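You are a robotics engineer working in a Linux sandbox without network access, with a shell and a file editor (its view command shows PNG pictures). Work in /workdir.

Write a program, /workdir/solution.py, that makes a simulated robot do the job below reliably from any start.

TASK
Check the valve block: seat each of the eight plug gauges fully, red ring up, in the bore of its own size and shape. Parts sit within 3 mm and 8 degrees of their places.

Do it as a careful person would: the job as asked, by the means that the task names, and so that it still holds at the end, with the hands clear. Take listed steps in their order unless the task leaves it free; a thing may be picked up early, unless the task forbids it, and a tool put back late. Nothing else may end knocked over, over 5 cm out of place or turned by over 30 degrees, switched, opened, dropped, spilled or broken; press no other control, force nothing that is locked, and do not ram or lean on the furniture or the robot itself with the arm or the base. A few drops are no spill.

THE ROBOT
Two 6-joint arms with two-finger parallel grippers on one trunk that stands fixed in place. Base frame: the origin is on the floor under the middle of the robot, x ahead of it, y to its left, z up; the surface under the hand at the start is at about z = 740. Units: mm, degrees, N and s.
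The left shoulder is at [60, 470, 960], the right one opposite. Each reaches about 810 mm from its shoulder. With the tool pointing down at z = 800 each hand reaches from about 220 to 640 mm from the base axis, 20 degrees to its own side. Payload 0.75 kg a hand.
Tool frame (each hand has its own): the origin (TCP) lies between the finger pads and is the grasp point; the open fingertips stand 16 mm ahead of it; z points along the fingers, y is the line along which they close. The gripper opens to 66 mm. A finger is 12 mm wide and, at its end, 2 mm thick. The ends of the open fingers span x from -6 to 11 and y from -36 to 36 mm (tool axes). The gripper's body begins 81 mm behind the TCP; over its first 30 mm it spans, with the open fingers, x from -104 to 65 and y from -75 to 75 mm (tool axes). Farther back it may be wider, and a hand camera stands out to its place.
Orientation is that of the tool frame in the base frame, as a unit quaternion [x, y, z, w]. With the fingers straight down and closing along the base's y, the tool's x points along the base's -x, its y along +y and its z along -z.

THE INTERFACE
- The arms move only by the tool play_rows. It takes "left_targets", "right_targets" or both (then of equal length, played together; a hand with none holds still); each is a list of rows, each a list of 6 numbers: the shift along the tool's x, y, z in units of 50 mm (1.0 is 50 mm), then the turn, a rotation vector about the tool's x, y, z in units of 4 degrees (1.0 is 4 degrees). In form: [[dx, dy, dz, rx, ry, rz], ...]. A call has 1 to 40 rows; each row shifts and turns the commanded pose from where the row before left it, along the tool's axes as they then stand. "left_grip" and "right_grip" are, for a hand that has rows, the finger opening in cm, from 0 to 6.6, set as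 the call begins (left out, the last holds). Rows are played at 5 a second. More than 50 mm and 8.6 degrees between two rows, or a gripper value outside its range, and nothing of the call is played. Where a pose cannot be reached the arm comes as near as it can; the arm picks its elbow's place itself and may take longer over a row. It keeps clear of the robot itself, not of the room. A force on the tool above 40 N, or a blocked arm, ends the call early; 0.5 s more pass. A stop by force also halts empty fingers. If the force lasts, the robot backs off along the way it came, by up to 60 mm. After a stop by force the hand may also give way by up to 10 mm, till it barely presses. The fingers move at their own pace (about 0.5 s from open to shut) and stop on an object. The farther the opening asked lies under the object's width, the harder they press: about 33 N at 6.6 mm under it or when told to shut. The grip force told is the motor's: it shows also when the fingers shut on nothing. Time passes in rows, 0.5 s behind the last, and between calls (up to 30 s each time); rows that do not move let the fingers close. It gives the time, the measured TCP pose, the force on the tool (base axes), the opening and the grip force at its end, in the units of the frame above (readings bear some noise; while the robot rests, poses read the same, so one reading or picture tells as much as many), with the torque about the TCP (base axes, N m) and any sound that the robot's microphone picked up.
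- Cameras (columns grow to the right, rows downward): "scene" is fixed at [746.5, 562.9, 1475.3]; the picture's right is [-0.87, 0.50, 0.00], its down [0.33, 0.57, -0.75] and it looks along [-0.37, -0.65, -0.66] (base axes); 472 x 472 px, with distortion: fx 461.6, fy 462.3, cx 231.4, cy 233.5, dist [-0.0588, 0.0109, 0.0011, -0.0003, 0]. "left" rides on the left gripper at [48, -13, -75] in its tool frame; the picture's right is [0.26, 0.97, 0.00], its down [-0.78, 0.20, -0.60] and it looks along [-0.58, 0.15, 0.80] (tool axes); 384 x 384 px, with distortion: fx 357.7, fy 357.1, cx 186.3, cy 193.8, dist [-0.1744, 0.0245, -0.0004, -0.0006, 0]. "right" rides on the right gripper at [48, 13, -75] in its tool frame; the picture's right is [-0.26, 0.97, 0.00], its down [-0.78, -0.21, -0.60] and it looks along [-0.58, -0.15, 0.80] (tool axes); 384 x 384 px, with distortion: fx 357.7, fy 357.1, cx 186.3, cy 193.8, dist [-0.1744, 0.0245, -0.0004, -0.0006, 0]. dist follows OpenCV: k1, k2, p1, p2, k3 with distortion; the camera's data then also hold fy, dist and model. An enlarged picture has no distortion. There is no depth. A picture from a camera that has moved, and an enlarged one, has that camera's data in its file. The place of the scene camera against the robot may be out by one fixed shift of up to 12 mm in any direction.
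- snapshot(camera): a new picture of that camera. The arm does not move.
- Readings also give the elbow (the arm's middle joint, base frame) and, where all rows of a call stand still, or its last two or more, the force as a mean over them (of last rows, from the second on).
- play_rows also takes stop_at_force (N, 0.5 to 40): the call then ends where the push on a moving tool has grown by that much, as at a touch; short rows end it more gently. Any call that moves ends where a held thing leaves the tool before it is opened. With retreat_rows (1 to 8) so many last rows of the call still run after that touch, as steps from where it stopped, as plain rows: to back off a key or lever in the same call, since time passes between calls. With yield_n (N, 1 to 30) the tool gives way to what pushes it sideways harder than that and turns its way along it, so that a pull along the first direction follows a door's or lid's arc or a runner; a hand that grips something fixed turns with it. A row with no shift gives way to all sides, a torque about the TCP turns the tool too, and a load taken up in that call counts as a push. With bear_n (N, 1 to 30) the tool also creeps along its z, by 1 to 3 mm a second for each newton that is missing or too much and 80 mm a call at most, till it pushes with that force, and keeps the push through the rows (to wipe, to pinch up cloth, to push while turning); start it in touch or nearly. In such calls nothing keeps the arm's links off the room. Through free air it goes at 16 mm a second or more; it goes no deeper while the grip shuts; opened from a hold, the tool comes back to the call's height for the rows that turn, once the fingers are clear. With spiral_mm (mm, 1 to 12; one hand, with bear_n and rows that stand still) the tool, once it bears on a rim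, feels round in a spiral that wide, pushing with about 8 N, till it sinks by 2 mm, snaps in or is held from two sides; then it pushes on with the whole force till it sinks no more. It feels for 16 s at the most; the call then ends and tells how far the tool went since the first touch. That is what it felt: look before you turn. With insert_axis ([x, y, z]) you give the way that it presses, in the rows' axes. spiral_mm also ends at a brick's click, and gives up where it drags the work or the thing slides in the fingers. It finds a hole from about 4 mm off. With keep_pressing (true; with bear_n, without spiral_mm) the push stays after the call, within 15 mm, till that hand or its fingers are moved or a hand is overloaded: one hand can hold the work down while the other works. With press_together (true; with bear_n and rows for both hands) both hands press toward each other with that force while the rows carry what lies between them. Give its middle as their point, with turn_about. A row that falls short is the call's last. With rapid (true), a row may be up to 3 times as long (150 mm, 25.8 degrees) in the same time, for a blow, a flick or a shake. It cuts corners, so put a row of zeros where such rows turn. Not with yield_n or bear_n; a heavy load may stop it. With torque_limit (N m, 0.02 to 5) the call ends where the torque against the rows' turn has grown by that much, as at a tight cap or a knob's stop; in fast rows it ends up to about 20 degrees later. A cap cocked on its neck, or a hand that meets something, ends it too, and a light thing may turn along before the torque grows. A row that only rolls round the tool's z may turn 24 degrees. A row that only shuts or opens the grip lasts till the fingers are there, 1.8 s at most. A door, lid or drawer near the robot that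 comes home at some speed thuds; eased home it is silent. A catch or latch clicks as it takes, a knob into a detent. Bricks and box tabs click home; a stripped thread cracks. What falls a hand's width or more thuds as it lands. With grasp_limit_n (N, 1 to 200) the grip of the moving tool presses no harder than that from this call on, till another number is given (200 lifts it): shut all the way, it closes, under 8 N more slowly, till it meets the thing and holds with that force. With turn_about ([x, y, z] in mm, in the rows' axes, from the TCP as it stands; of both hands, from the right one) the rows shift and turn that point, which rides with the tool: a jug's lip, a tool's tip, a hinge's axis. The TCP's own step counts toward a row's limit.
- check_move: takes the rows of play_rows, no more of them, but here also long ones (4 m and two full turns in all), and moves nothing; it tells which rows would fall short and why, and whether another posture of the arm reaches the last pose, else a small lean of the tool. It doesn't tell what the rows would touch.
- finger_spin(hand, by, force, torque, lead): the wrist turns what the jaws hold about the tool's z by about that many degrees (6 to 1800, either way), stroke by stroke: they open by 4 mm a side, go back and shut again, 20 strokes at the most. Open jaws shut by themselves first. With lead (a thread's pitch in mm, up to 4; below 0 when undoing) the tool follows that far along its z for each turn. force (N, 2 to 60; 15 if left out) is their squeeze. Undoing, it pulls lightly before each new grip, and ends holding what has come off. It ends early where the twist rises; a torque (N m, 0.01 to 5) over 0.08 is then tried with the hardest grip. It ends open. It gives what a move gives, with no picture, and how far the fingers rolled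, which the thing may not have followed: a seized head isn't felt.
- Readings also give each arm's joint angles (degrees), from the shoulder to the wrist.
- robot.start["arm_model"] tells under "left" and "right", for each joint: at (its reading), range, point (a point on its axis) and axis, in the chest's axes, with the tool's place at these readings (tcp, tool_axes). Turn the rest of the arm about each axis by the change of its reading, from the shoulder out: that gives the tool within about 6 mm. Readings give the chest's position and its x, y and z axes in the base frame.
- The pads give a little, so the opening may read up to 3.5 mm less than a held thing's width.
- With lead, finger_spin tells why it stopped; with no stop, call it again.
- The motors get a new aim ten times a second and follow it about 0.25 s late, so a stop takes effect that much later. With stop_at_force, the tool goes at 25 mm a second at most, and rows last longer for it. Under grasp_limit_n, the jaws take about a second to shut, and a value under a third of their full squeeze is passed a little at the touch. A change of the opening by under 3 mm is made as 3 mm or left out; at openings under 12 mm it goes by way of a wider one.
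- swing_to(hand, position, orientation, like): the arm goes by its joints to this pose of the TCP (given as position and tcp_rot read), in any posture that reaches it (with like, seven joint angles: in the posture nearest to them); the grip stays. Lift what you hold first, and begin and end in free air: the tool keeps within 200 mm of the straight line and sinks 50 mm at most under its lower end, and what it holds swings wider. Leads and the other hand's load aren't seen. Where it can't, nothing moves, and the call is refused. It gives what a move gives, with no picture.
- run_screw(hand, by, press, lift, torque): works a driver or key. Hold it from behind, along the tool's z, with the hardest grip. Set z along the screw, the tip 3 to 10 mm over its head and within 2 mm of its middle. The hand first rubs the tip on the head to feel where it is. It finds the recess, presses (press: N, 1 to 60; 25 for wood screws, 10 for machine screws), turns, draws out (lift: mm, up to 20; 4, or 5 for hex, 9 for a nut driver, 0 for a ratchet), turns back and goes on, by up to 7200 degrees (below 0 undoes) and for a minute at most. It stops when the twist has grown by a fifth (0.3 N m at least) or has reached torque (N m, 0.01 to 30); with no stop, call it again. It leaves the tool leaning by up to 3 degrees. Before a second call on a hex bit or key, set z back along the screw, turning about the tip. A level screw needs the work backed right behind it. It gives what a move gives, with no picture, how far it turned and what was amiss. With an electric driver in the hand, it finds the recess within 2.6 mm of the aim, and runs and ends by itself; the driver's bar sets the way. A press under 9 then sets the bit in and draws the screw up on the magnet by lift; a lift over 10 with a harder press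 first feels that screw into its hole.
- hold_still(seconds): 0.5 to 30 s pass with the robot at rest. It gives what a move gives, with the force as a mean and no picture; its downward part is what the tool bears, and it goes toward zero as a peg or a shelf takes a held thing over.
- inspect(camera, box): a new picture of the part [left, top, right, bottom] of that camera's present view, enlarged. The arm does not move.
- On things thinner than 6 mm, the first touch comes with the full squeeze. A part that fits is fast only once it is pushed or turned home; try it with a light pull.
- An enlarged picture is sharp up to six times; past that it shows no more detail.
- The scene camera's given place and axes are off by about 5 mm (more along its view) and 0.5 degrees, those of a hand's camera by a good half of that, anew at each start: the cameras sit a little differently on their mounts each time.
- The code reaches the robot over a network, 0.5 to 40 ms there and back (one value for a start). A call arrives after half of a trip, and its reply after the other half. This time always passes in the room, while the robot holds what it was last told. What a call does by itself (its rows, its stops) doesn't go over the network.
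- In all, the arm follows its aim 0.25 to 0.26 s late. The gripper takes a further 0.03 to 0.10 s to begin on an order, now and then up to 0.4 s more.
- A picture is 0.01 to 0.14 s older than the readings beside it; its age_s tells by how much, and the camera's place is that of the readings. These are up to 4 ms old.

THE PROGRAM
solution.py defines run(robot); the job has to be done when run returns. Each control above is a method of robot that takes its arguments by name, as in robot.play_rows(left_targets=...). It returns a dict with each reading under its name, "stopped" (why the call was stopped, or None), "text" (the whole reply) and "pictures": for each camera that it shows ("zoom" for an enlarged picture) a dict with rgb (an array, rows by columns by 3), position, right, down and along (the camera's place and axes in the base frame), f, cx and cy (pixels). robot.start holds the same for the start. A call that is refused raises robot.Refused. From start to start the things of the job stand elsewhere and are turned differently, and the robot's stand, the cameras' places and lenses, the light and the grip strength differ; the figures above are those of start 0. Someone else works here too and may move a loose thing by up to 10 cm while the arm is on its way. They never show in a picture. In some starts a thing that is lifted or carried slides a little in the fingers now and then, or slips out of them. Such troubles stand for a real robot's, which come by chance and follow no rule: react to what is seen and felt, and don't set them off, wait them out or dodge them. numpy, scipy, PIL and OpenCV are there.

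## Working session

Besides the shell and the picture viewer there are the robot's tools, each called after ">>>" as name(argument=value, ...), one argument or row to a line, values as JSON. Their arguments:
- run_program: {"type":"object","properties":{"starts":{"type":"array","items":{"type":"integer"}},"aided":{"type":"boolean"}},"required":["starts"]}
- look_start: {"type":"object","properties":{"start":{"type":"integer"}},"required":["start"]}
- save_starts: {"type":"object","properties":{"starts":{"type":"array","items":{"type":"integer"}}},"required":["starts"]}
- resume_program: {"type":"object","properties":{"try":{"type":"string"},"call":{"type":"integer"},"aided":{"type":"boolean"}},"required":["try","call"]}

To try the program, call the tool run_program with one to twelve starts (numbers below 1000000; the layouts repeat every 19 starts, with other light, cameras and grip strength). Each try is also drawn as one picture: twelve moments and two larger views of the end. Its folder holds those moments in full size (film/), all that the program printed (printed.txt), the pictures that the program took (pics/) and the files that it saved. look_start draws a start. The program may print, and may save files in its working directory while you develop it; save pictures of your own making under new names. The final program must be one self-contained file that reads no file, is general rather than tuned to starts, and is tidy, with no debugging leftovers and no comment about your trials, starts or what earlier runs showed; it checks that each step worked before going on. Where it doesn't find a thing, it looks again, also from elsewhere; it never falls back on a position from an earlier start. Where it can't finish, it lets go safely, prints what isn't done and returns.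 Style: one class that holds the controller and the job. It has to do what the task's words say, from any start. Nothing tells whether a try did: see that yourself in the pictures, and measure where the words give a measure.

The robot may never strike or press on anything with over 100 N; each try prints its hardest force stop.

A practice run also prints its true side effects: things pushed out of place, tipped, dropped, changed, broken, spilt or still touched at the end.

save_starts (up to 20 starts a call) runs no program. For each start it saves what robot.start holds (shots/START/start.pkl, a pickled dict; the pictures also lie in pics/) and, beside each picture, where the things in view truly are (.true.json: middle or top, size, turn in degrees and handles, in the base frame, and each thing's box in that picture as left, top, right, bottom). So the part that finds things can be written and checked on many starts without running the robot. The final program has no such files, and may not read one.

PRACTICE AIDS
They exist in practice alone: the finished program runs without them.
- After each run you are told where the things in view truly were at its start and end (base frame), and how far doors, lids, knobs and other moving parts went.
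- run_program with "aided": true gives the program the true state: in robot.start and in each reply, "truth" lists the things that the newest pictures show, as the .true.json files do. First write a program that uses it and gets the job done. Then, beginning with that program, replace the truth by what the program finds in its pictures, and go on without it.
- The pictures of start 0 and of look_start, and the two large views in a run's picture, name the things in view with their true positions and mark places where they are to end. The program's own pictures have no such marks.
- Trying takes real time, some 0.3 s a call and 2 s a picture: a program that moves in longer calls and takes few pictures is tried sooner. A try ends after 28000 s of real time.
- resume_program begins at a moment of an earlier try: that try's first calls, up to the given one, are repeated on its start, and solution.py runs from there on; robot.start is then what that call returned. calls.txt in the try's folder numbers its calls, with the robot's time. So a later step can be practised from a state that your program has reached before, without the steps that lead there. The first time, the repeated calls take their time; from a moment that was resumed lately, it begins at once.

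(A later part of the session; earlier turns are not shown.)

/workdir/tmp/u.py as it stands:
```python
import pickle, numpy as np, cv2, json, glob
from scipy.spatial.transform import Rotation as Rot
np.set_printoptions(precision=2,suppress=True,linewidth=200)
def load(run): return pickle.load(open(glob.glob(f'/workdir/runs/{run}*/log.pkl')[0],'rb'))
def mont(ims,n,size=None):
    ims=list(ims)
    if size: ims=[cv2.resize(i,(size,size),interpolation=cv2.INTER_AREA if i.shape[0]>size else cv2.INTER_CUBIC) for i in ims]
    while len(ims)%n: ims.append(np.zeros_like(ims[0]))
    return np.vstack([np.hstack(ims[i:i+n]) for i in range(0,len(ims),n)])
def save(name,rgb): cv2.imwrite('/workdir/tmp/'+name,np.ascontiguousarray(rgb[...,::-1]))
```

>>> run_program(
  starts=[15],
)

```text
start 15: the program ran to its end; ended at 45 s after 66 calls; force stops 0; side effects: none; picture: runs/007_start15/film.png
truly, at the start (base frame, mm): square plug gauge middle [545.0, 162.0, 781.0], turned -93.0 degrees; small round plug gauge middle [625.0, 190.0, 781.0], turned 82.0 degrees; triangle plug gauge middle [325.0, 2.0, 781.0], turned -72.0 degrees; large round plug gauge middle [350.0, 141.0, 781.0], turned -178.0 degrees; medium round plug gauge middle [347.0, 58.0, 781.0], turned -31.0 degrees; flat plug gauge middle [291.0, -67.0, 781.0], turned -121.0 degrees; hexagon plug gauge middle [640.0, 120.0, 781.0], turned 100.0 degrees; half round plug gauge middle [500.0, -122.0, 781.0], turned -66.0 degrees; gauge holder middle [458.0, 243.0, 748.0], turned -90.0 degrees; gauge holder middle [458.0, -67.0, 748.0], turned -90.0 degrees; brown mailer right inner wall middle [390.0, 470.0, 741.0], turned to 0.0 degrees (shut 90.0, open 0.0); valve block middle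 [448.0, 88.0, 753.0], turned -90.0 degrees; brown mailer right wall top middle [390.0, 497.0, 741.0], turned to 0.0 degrees (shut 90.0, open 0.0); gauge block case middle [553.0, 428.0, 752.0], turned -4.0 degrees; brown mailer right outer wall middle [390.0, 525.0, 741.0], turned to -0.0 degrees (shut 90.0, open 0.0); brown mailer right front ear middle [314.0, 531.0, 741.0], turned to -0.0 degrees (shut 90.0, open 0.0)
truly, at the end (base frame, mm): square plug gauge middle [545.0, 162.0, 781.0], turned -93.0 degrees; small round plug gauge middle [625.0, 190.0, 781.0], turned 82.0 degrees; triangle plug gauge middle [325.0, 2.0, 781.0], turned -72.0 degrees; large round plug gauge middle [350.0, 141.0, 781.0], turned -178.0 degrees; medium round plug gauge middle [347.0, 58.0, 781.0], turned -31.0 degrees; flat plug gauge middle [291.0, -67.0, 781.0], turned -121.0 degrees; hexagon plug gauge middle [640.0, 120.0, 781.0], turned 100.0 degrees; half round plug gauge middle [500.0, -122.0, 781.0], turned -66.0 degrees; gauge holder middle [458.0, 243.0, 748.0], turned -90.0 degrees; valve block middle [448.0, 88.0, 753.0], turned -90.0 degrees; vee block middle [758.0, 68.0, 757.0], turned -86.0 degrees; gauge block case middle [553.0, 428.0, 752.0], turned -4.0 degrees; setting ring middle [857.0, 208.0, 747.0], turned -104.0 degrees; setting ring middle [851.0, 129.0, 748.0], turned -86.0 degrees; vee block middle [763.0, -22.0, 757.0], turned -97.0 degrees; setting ring middle [863.0, 283.0, 746.0], turned -81.0 degrees
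truly, parts that move: brown mailer right inner wall turns from 90 (shut) to 0 (open) degrees: 0 at the start, 0 to 0 on the way, 0 at the end; brown mailer right wall top turns from 90 (shut) to 0 (open) degrees: 0 at the start, 0 to 0 on the way, 0 at the end; brown mailer right outer wall turns from 90 (shut) to 0 (open) degrees: -0 at the start, -0 to -0 on the way, -0 at the end; brown mailer right front ear turns from 90 (shut) to 0 (open) degrees: -0 at the start, -0 to -0 on the way, -0 at the end; brown mailer right back ear turns from 90 (shut) to 0 (open) degrees: 0 at the start, 0 to 0 on the way, 0 at the end
] rot [-0.13 -0.44  0.37] F [0.9, 0.0, 3.2] J [32.2, 54.2, 0.0, 41.9, -0.1, 83.5, 0.1] 
 l 30.5 [545. 162. 905.] err [ 1.   2.5 -6.8] rot [0.52 0.56 0.26] F [-10.9, 7.5, -2.1] J [32.2, 53.9, 0.0, 34.4, -0.1, 92.6, 0.1] 
 l 31.6 [536.34 167.5  903.19] err [  1.86   1.   -10.29] rot [0.79 1.32 0.06] F [11.1, -6.6, -2.2] J [32.2, 33.9, 0.0, 74.1, 0.0, 53.5, -0.1] 
 l 32.3 [530.56 171.17 871.98] err [ 2.54  0.33 -1.38] rot [0.3  0.5  0.14] F [5.7, -3.1, 0.2] J [32.2, 33.9, 0.0, 79.0, 0.0, 47.8, -0.1] 
 l 33.0 [537.78 166.58 848.49] err [-1.58  2.82 -0.19] rot [0.47 0.68 0.15] F [-8.6, 5.8, 1.0] J [32.3, 36.5, 0.0, 78.8, 0.0, 45.5, -0.2] 
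 l 34.0 [536.34 167.5  903.19] err [ -1.84   3.5  -16.29] rot [1.03 1.74 0.09] F [0.6, -0.4, -5.2] J [32.2, 33.7, 0.0, 75.6, 0.0, 52.7, -0.1] 
 l 35.3 [528.72 172.34 897.98] err [ 0.68  0.86 -9.78] rot [ 0.85  0.96 -0.  ] F [9.2, -6.1, -2.9] J [32.3, 24.6, 0.0, 98.4, 0.0, 18.3, -0.2] 
 l 36.0 [517.87 179.23 863.3 ] err [ 2.83 -1.33  5.6 ] rot [-0.02 -0.11 -0.23] F [1.2, 0.0, 2.9] J [32.3, 25.0, 0.0, 103.1, 0.7, 11.9, -1.1] 
 l 36.9 [531.43 170.61 844.15] err [-1.83  1.59 -0.65] rot [ 0.58  0.51 -0.3 ] F [-7.5, 4.8, 2.5] J [32.4, 29.6, 0.0, 100.4, 0.5, 10.7, -1.0] 
 l 37.8 [528.72 172.34 897.98] err [ -2.62   2.46 -14.38] rot [ 0.94  1.53 -0.17] F [-0.9, -0.8, -4.8] J [32.3, 24.7, 0.0, 99.2, 0.6, 18.0, -0.7] 
 l 38.9 [611.56 196.66 900.98] err [-3.36 -0.46 -1.78] rot [ 0.05  0.34 -0.33] F [-10.8, 5.7, -0.5] J [26.5, 37.0, 0.0, 70.7, 0.2, 42.6, -0.3] 
 l 39.7 [602.6 201.1 868.3] err [ 1.4 -3.1  5.5] rot [-0.3  -0.2  -0.41] F [1.6, -0.6, 3.4] J [26.5, 37.6, 0.0, 74.9, 0.4, 37.2, -0.4] 
 l 40.4 [613.8  195.55 846.65] err [-3.8  -0.85 -0.95] rot [ 0.07  0.57 -0.24] F [-11.5, 4.7, 1.9] J [26.5, 41.8, 0.0, 72.8, 0.4, 36.1, -0.4] 
 l 41.4 [611.56 196.66 900.98] err [ -4.56  -0.16 -18.58] rot [ 0.72  1.76 -0.26] F [0.5, -0.9, -4.2] J [26.5, 38.7, 0.0, 70.4, 0.3, 42.8, -0.3] 
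 l 42.5 [604.41 200.2  894.28] err [ -0.01  -0.9  -11.78] rot [ 0.81  1.42 -0.08] F [11.2, -4.3, -3.4] J [26.5, 32.1, 0.0, 91.8, -1.3, 7.8, 1.2] 
 l 43.4 [590.68 207.01 857.14] err [ 1.32 -4.51  5.26] rot [-0.22 -0.02 -0.26] F [0.7, -1.3, 3.7] J [26.7, 32.3, 0.0, 97.2, 1.1, 0.3, -0.9] 
 l 44.1 [607.84 198.5  841.07] err [-4.44 -1.5  -0.57] rot [ 0.26  0.49 -0.48] F [-8.0, 5.2, 2.4] J [26.7, 36.9, 0.0, 93.4, 1.7, 0.3, -1.8] 
 l 45.1 [604.41 200.2  894.28] err [ -2.81   0.4  -17.18] rot [0.63 1.77 0.2 ] F [-0.5, -0.6, -4.7] J [26.4, 32.2, 0.0, 92.7, 0.7, 7.1, -0.5]
```

```bash
cd /workdir/tmp; python3 -c "
from u import *
L=load('007_start15')[1:]
print([(i,t[0],t[2]['left_finger_gap']) for i,t in enumerate(L)])
ims=[t[1]['pictures']['zoom']['rgb'] for t in L]
g=lambda a:(255*(a/255.)**.5).astype(np.uint8)
save('z.png',mont([g(a) for a in ims[:6]],3,576))
save('z2.png',mont([g(a) for a in ims[6:16]],4,472))
save('z3.png',mont(ims[16:],4,440))
"
```

```text
[(0, 'gap6.6', 65.9), (1, 'gap5.0', 49.9), (2, 'gap3.5', 35.0), (3, 'gap2.3', 23.0), (4, 'gap1.2', 12.0), (5, 'gap0.0', 0.0), (6, 'side-30', 23.0), (7, 'sidez-30', 23.0), (8, 'side-75', 23.0), (9, 'sidez-75', 23.0), (10, 'side-120', 23.0), (11, 'sidez-120', 23.0), (12, 'side15', 23.0), (13, 'sidez15', 23.0), (14, 'side60', 23.0), (15, 'sidez60', 23.0), (16, 'square l0 b50', 65.8), (17, 'square l0 b25', 65.8), (18, 'square l20 b50', 65.8), (19, 'square l20 b25', 65.8), (20, 'square l40 b50', 65.8), (21, 'square l40 b25', 65.8), (22, 'small l30 b50', 65.8), (23, 'small l30 b25', 65.8), (24, 'small l50 b50', 65.8), (25, 'small l50 b25', 65.8)]
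```

View /workdir/tmp/z.png

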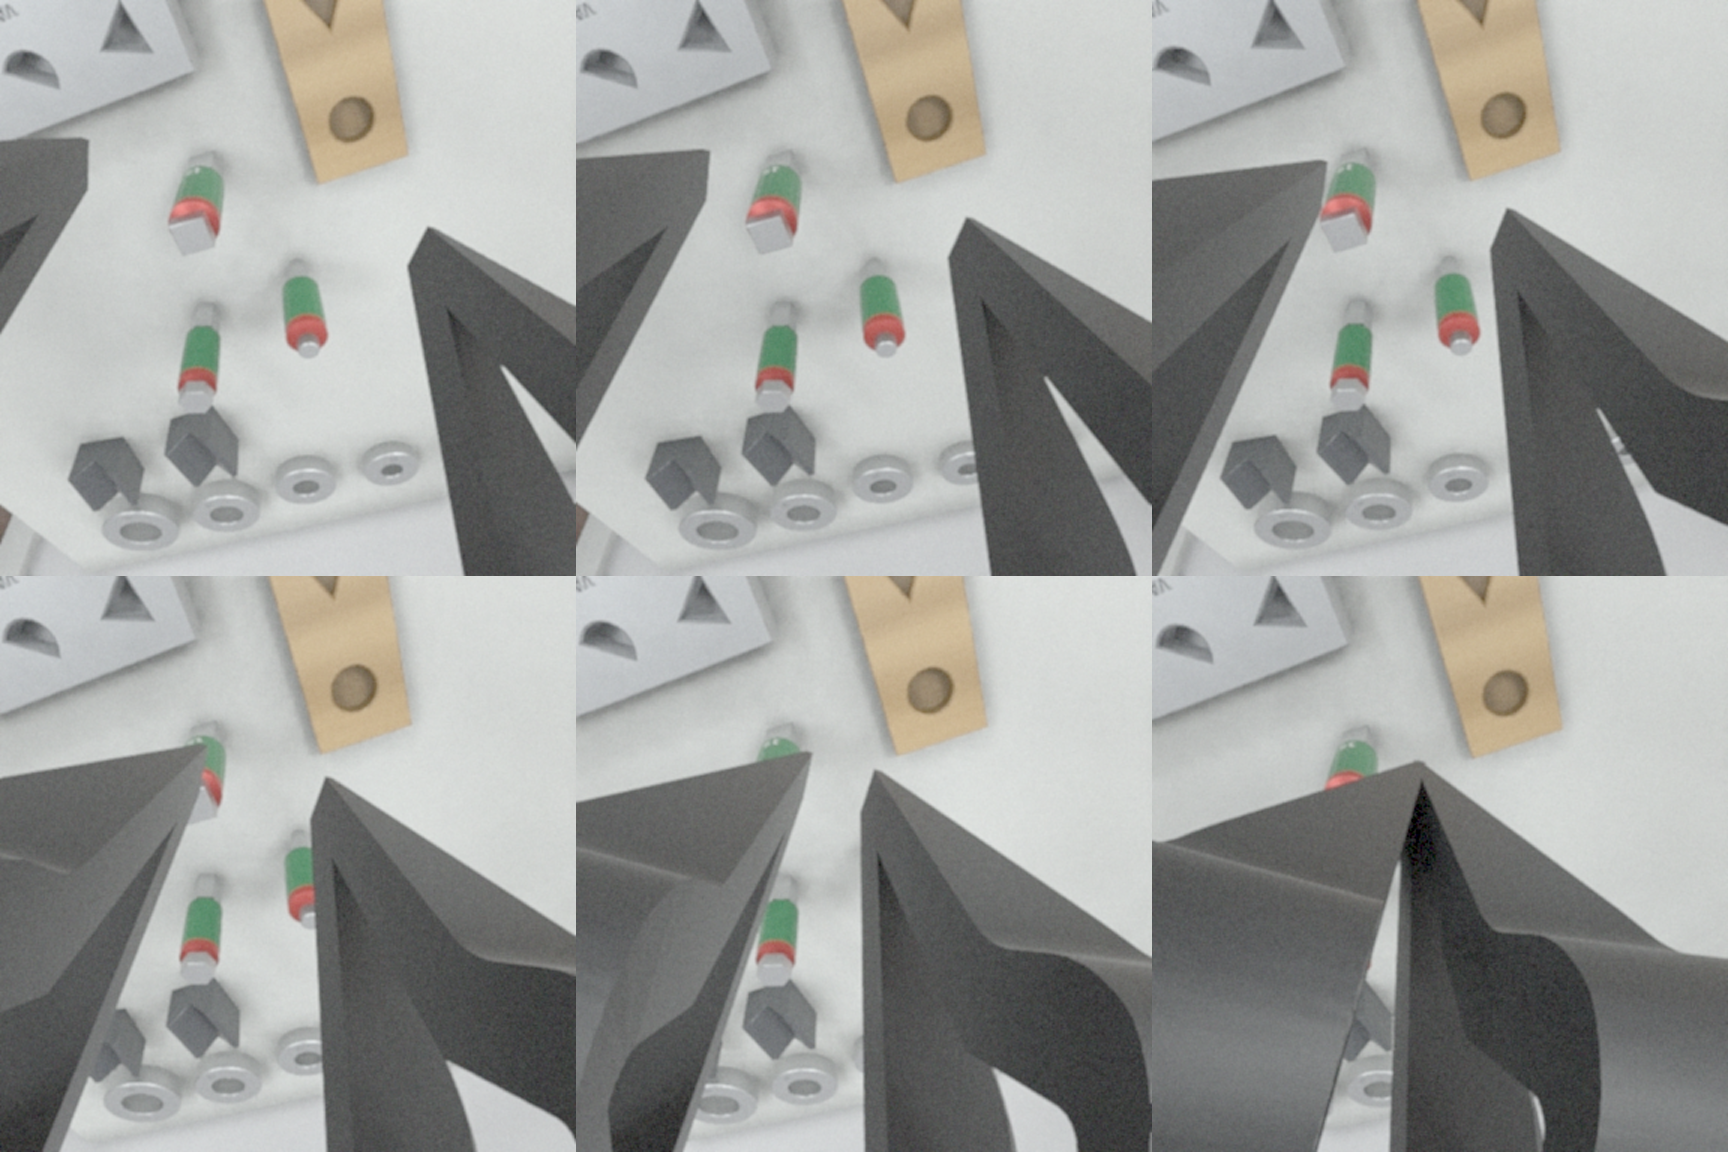

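View /workdir/tmp/z2.png

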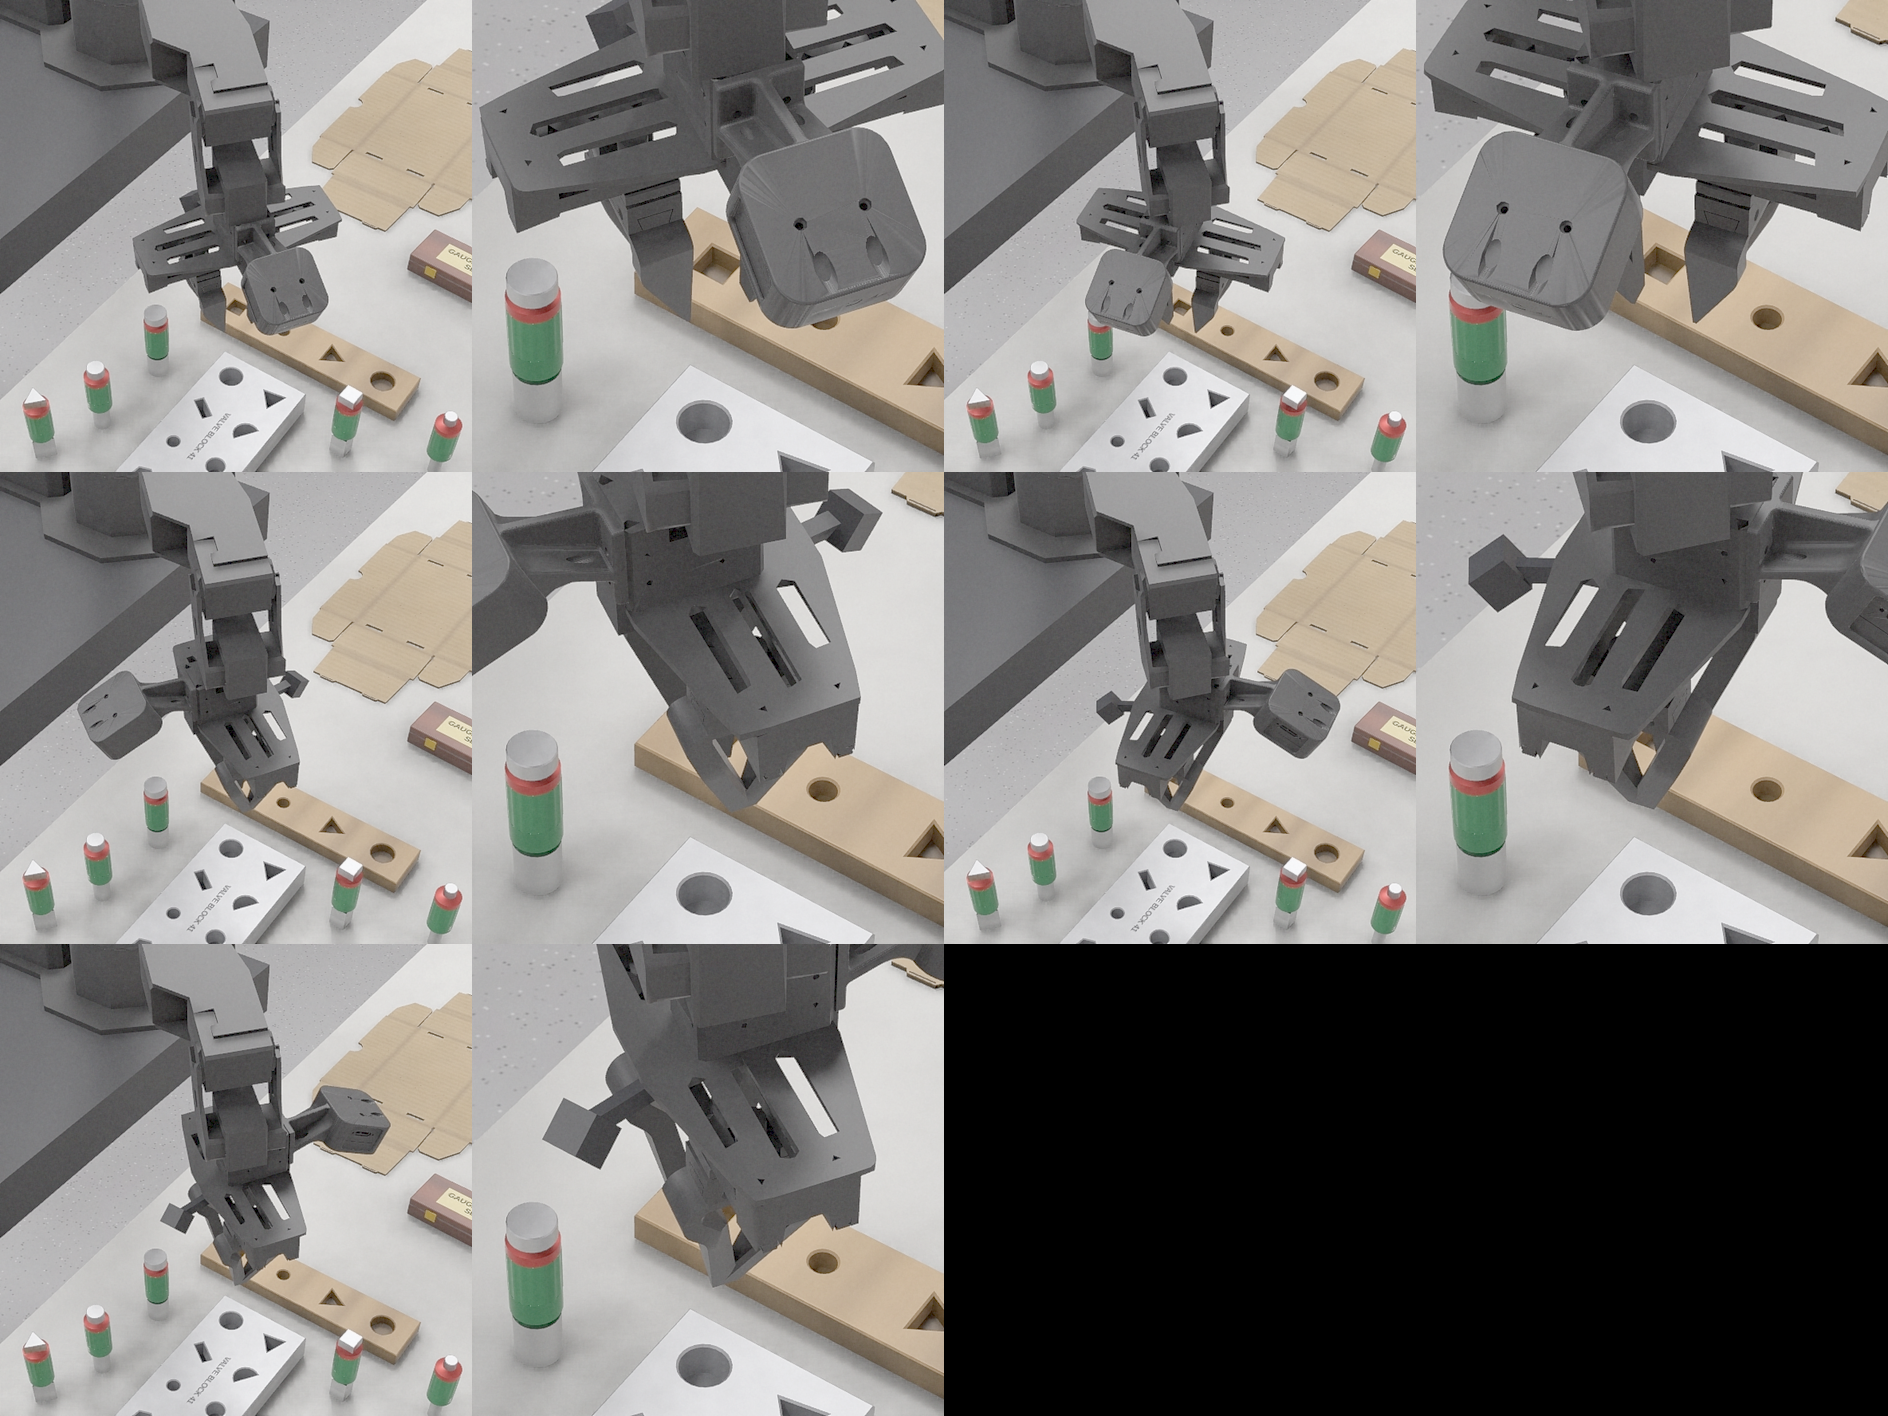

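View /workdir/tmp/z3.png

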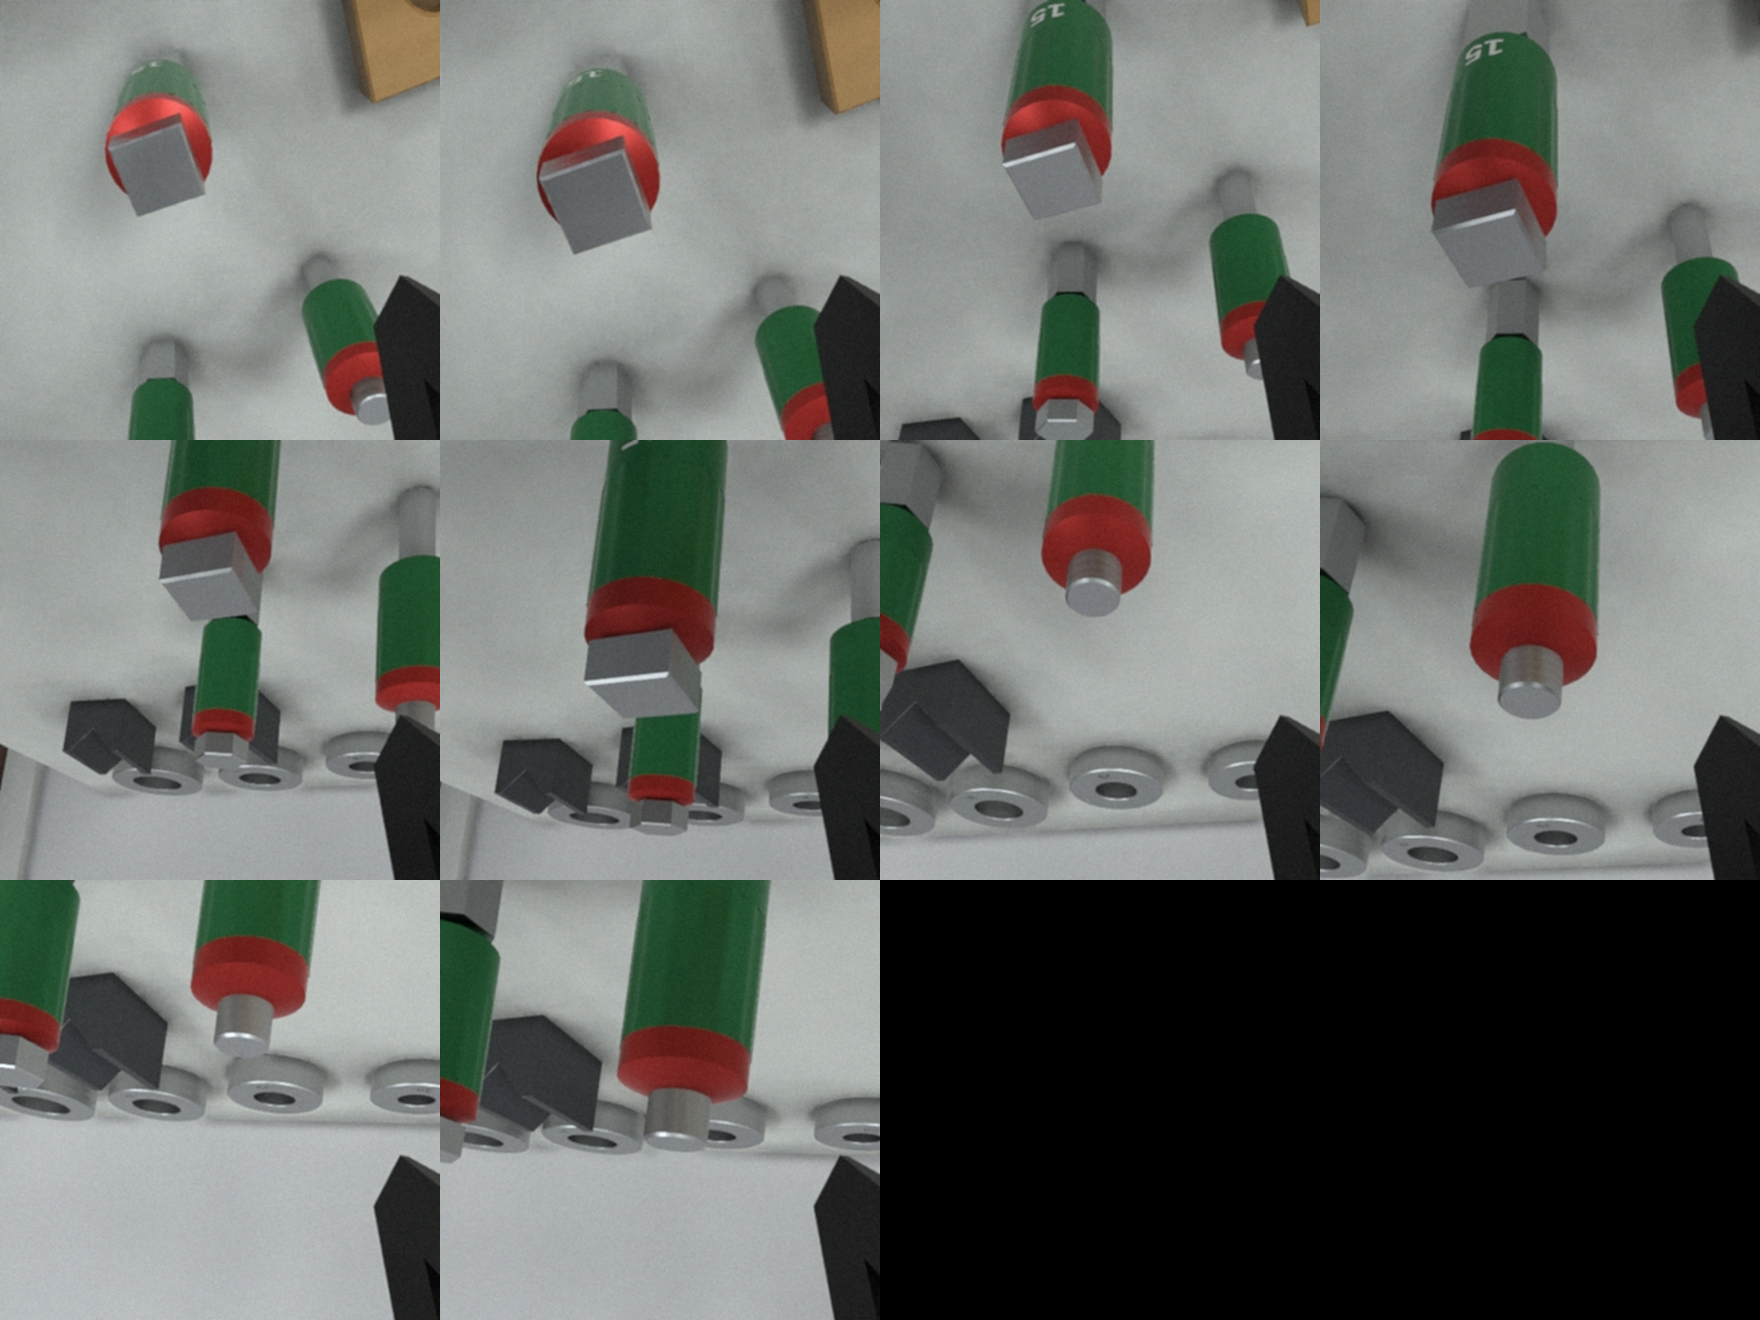

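```bash
cd /workdir; ls; ls tmp runs; cat tmp/u.py; cat tmp/base.py; cat tmp/v0.py
```

```text
pics
runs
shots
solution.py
start0
tmp
runs:
002_start0
003_start7
004_start0
005_start11
005_start15
005_start7
006_start12
006_start15
007_start15

tmp:
an1.py
ba_block.py
base.py
mont.py
poses.pkl
rect.py
sc_a.png
sc_b.png
u.py
v0.py
z.png
z12.png
z15.png
z2.png
z3.png
import pickle, numpy as np, cv2, json, glob
from scipy.spatial.transform import Rotation as Rot
np.set_printoptions(precision=2,suppress=True,linewidth=200)
def load(run): return pickle.load(open(glob.glob(f'/workdir/runs/{run}*/log.pkl')[0],'rb'))
def mont(ims,n,size=None):
    ims=list(ims)
    if size: ims=[cv2.resize(i,(size,size),interpolation=cv2.INTER_AREA if i.shape[0]>size else cv2.INTER_CUBIC) for i in ims]
    while len(ims)%n: ims.append(np.zeros_like(ims[0]))
    return np.vstack([np.hstack(ims[i:i+n]) for i in range(0,len(ims),n)])
def save(name,rgb): cv2.imwrite('/workdir/tmp/'+name,np.ascontiguousarray(rgb[...,::-1]))
import numpy as np, pickle, time
from scipy.spatial.transform import Rotation as Rot
np.set_printoptions(precision=2,suppress=True,linewidth=200)
def down(yaw,lean=0):
    return Rot.from_euler('ZY',[yaw,-lean],degrees=True).as_matrix()@np.diag([-1.,1,-1])
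class R:
    def __init__(s,robot):
        s.robot=robot; s.last=robot.start; s.log=[('start',robot.start,None,None)]
        s.cmd={h:s.pose(h) for h in('left','right')}
    def pose(s,h):
        return np.array(s.last[h+'_position']),Rot.from_quat(s.last[h+'_tcp_rot']).as_matrix()
    def go(s,h,p,Rm,step=40,tag='',**kw):
        p0,R0=s.cmd[h]; p=np.array(p,float)
        rv=Rot.from_matrix(R0.T@Rm).as_rotvec()
        n=int(max(1,np.ceil(np.linalg.norm(p-p0)/step),np.ceil(np.degrees(np.linalg.norm(rv))/8)))
        rows=[];Rc=R0
        for i in range(n):
            rows.append(list(Rc.T@(p-p0)/n/50)+list(np.degrees(rv)/n/4)); Rc=Rc@Rot.from_rotvec(rv/n).as_matrix()
        r=s.robot.play_rows(**{h+'_targets':rows},**kw); s.last=r; s.cmd[h]=(p,Rm)
        q,Q=s.pose(h)
        print(tag,h[0],r['t'],p,'err',q-p,'rot',np.degrees(Rot.from_matrix(Q@Rm.T).as_rotvec()),'F',r[h+'_force'],'J',r[h+'_joint angles'],r['stopped'] or '')
    def pic(s,h,tag,box=(0,0,384,384)):
        r=s.robot.inspect(camera=h,box=list(box))
        s.log.append((tag,r,s.last,s.cmd.get(h)))
import numpy as np, cv2
from scipy.spatial.transform import Rotation as Rot
def frame(R=np.eye(3),p=(0,0,0)):
    T=np.eye(4); T[:3,:3]=R; T[:3,3]=p; return T
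def inv(T): return frame(T[:3,:3].T,-T[:3,:3].T@T[:3,3])
def app(T,P): return np.asarray(P,float)@T[:3,:3].T+T[:3,3]
def exp(v): return frame(Rot.from_rotvec(v[3:],degrees=True).as_matrix(),v[:3])
def log(T): return np.r_[T[:3,3],Rot.from_matrix(T[:3,:3]).as_rotvec(degrees=True)]
def rz(a): return Rot.from_euler('z',a,degrees=True).as_matrix()
def section(kind,g=0):
    def ngon(k,r):
        a=np.arange(k)*2*np.pi/k; return np.c_[np.cos(a),np.sin(a)]*r/np.cos(np.pi/k)
    if kind=='triangle': return ngon(3,17/3+g)
    if kind=='square': return ngon(4,7.5+g)
    if kind=='hexagon': return ngon(6,8.5+g)
    if kind=='flat': return np.array([[1,1],[-1,1],[-1,-1],[1,-1]])*[10.5+g,4+g]
    if kind=='half round':
        r=11+g; a=np.linspace(-1,1,17)*(np.pi/2+np.arcsin(g/r)); return np.c_[np.cos(a)*r-3,np.sin(a)*r]
    r={'small round':5.5,'medium round':8,'large round':10.5}[kind]+g
    a=np.arange(32)*np.pi/16; return np.c_[np.cos(a),np.sin(a)]*r
BORES={'triangle':(23,69,40),'half round':(23,23,145),'medium round':(23,-23,0),'square':(23,-69,-15),'large round':(-23,69,0),'flat':(-23,23,-35),'small round':(-23,-23,0),'hexagon':(-23,-69,20)}
def ring(poly,z,step,margin=.8):
    P=[];D=[]
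    for a,b in zip(poly,np.roll(poly,-1,0)):
        L=np.linalg.norm(b-a); n=max(1,int(L/step))
        ts=[.5] if n==1 else np.linspace(margin/L,1-margin/L,n)
        for t in ts: P.append([*(a+(b-a)*t),z]); D.append([*((b-a)/L),0])
    return np.array(P),np.array(D)
def block_edges():
    P=[];D=[];W=[]
    for k,(x,y,a) in BORES.items():
        p,d=ring(section(k,1.25),0,1.8); P.append(p@rz(a).T+[x,y,0]); D.append(d@rz(a).T); W+= [1]*len(p)
    p,d=ring(np.array([[1,1],[-1,1],[-1,-1],[1,-1]])*[45.6,91.6],0,4); P.append(p);D.append(d);W+=[.3]*len(p)
    return np.vstack(P),np.vstack(D),np.array(W)
BE=block_edges()
def prep(p):
    rgb=p['rgb'].astype(np.float32)
    return dict(rgb=p['rgb'],f=p['f'],c=np.array([p['cx'],p['cy']]),T=frame(np.array([p['right'],p['down'],p['along']]).T,p['position']),
      grey=cv2.GaussianBlur(rgb.mean(2),(0,0),.9),tint=cv2.GaussianBlur(rgb[...,0]-2*rgb[...,1]+rgb[...,2],(0,0),1))
def pix(v,C): return C[...,:2]/C[...,2:]*v['f']+v['c']
def samp(im,X): return cv2.remap(im,X[...,0].astype(np.float32),X[...,1].astype(np.float32),cv2.INTER_LINEAR,borderMode=cv2.BORDER_CONSTANT,borderValue=np.nan)
def normals(v,T,P,D):
    C=app(T,P); uv=pix(v,C); t=pix(v,app(T,P+.1*D))-uv; t/=np.linalg.norm(t,axis=1)[:,None]
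    return C,uv,np.c_[-t[:,1],t[:,0]]
def coarse(v,T,span=60):
    P,D,W=BE; best=(-1,T)
    g=cv2.GaussianBlur(v['grey'],(0,0),1.5); g=np.log(g+10)
    gx,gy=[cv2.Sobel(g,cv2.CV_32F,*d)/8 for d in((1,0),(0,1))]; m=np.hypot(gx,gy)+.01; gx/=m; gy/=m
    pad=400; gx,gy=[np.pad(a,pad) for a in(gx,gy)]
    s=np.arange(-span,span+1,3); 
    for rot in(-6,-3,0,3,6):
      for dz in(-12,0,12):
        T1=exp([0,0,dz,0,0,rot])@T
        C,uv,n=normals(v,T1,P[W==1],D[W==1]); ok=(np.abs(uv-192).max(1)<192+span)&(C[:,2]>20); uv=np.round(uv[ok]).astype(int)+pad; n=n[ok]
        if ok.sum()<10: continue
        iy=uv[:,1,None,None]+s[None,:,None]; ix=uv[:,0,None,None]+s[None,None,:]
        sc=(gx[iy,ix]*n[:,0,None,None]+gy[iy,ix]*n[:,1,None,None]).sum(0)
        j,i=np.unravel_index(sc.argmax(),sc.shape)
        if sc[j,i]>best[0]:
            z=C[ok].mean(0); best=(sc[j,i],exp([s[i]*z[2]/v['f'],s[j]*z[2]/v['f'],0,0,0,0])@T1)
    return best
def fitblock(v,T,reaches=(8,6,4,3,2,2)):
    P,D,W=BE
    for w in reaches:
        C,uv,n=normals(v,T,P,D)
        s=np.arange(-w-1,w+1.1,.5); prof=samp(v['grey'],uv[:,None]+n[:,None]*s[None,:,None])
        ok=~np.isnan(prof).any(1)&(C[:,2]>20); prof[~ok]=0
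        d=prof[:,2:]-prof[:,:-2]; ss=s[1:-1]
        d=np.where((W==1)[:,None],np.maximum(d,-.7*d),np.abs(d))
        pk=(d[:,1:-1]>=d[:,2:])&(d[:,1:-1]>d[:,:-2])&(d[:,1:-1]>1.5)
        sc=pk*np.sqrt(d[:,1:-1])*np.exp(-(ss[1:-1]/w)**2); k=sc.argmax(1)+1; ok&=sc.max(1)>0
        i=np.arange(len(k)); a,b,c=d[i,k-1],d[i,k],d[i,k+1]; off=ss[k]+.25*(a-c)/np.minimum(a-2*b+c,-1e-6)
        g=np.c_[n,-(n*C[:,:2]).sum(1)/C[:,2]]*v['f']/C[:,2:]; g=g@T[:3,:3]
        J=np.c_[g,np.cross(P,g)*np.pi/180][ok]; r=off[ok]; x=np.zeros(6)
        for _ in range(5):
            wt=W[ok]/(1+((r-J@x)/(w/4))**2); H=J.T@(J*wt[:,None])+np.diag([1e-2]*3+[1e-1]*3); x=np.linalg.solve(H,J.T@(wt*r))
        T=T@exp(x)
    return T,(np.abs(r-J@x)<.7).sum(),np.sqrt(np.diag(np.linalg.inv(H)))*.5
def draw(v,T,P,s=2,im=None,col=(255,255,0)):
    if im is None: im=cv2.resize(v['rgb'],None,fx=s,fy=s,interpolation=cv2.INTER_CUBIC)
    C=app(T,P)
    for u in pix(v,C[C[:,2]>5]):
        if np.abs(u).max()<2000: cv2.circle(im,tuple(np.round(((u+.5)*s-.5)*16).astype(int).tolist()),14,col,-1,shift=4)
    return im
```

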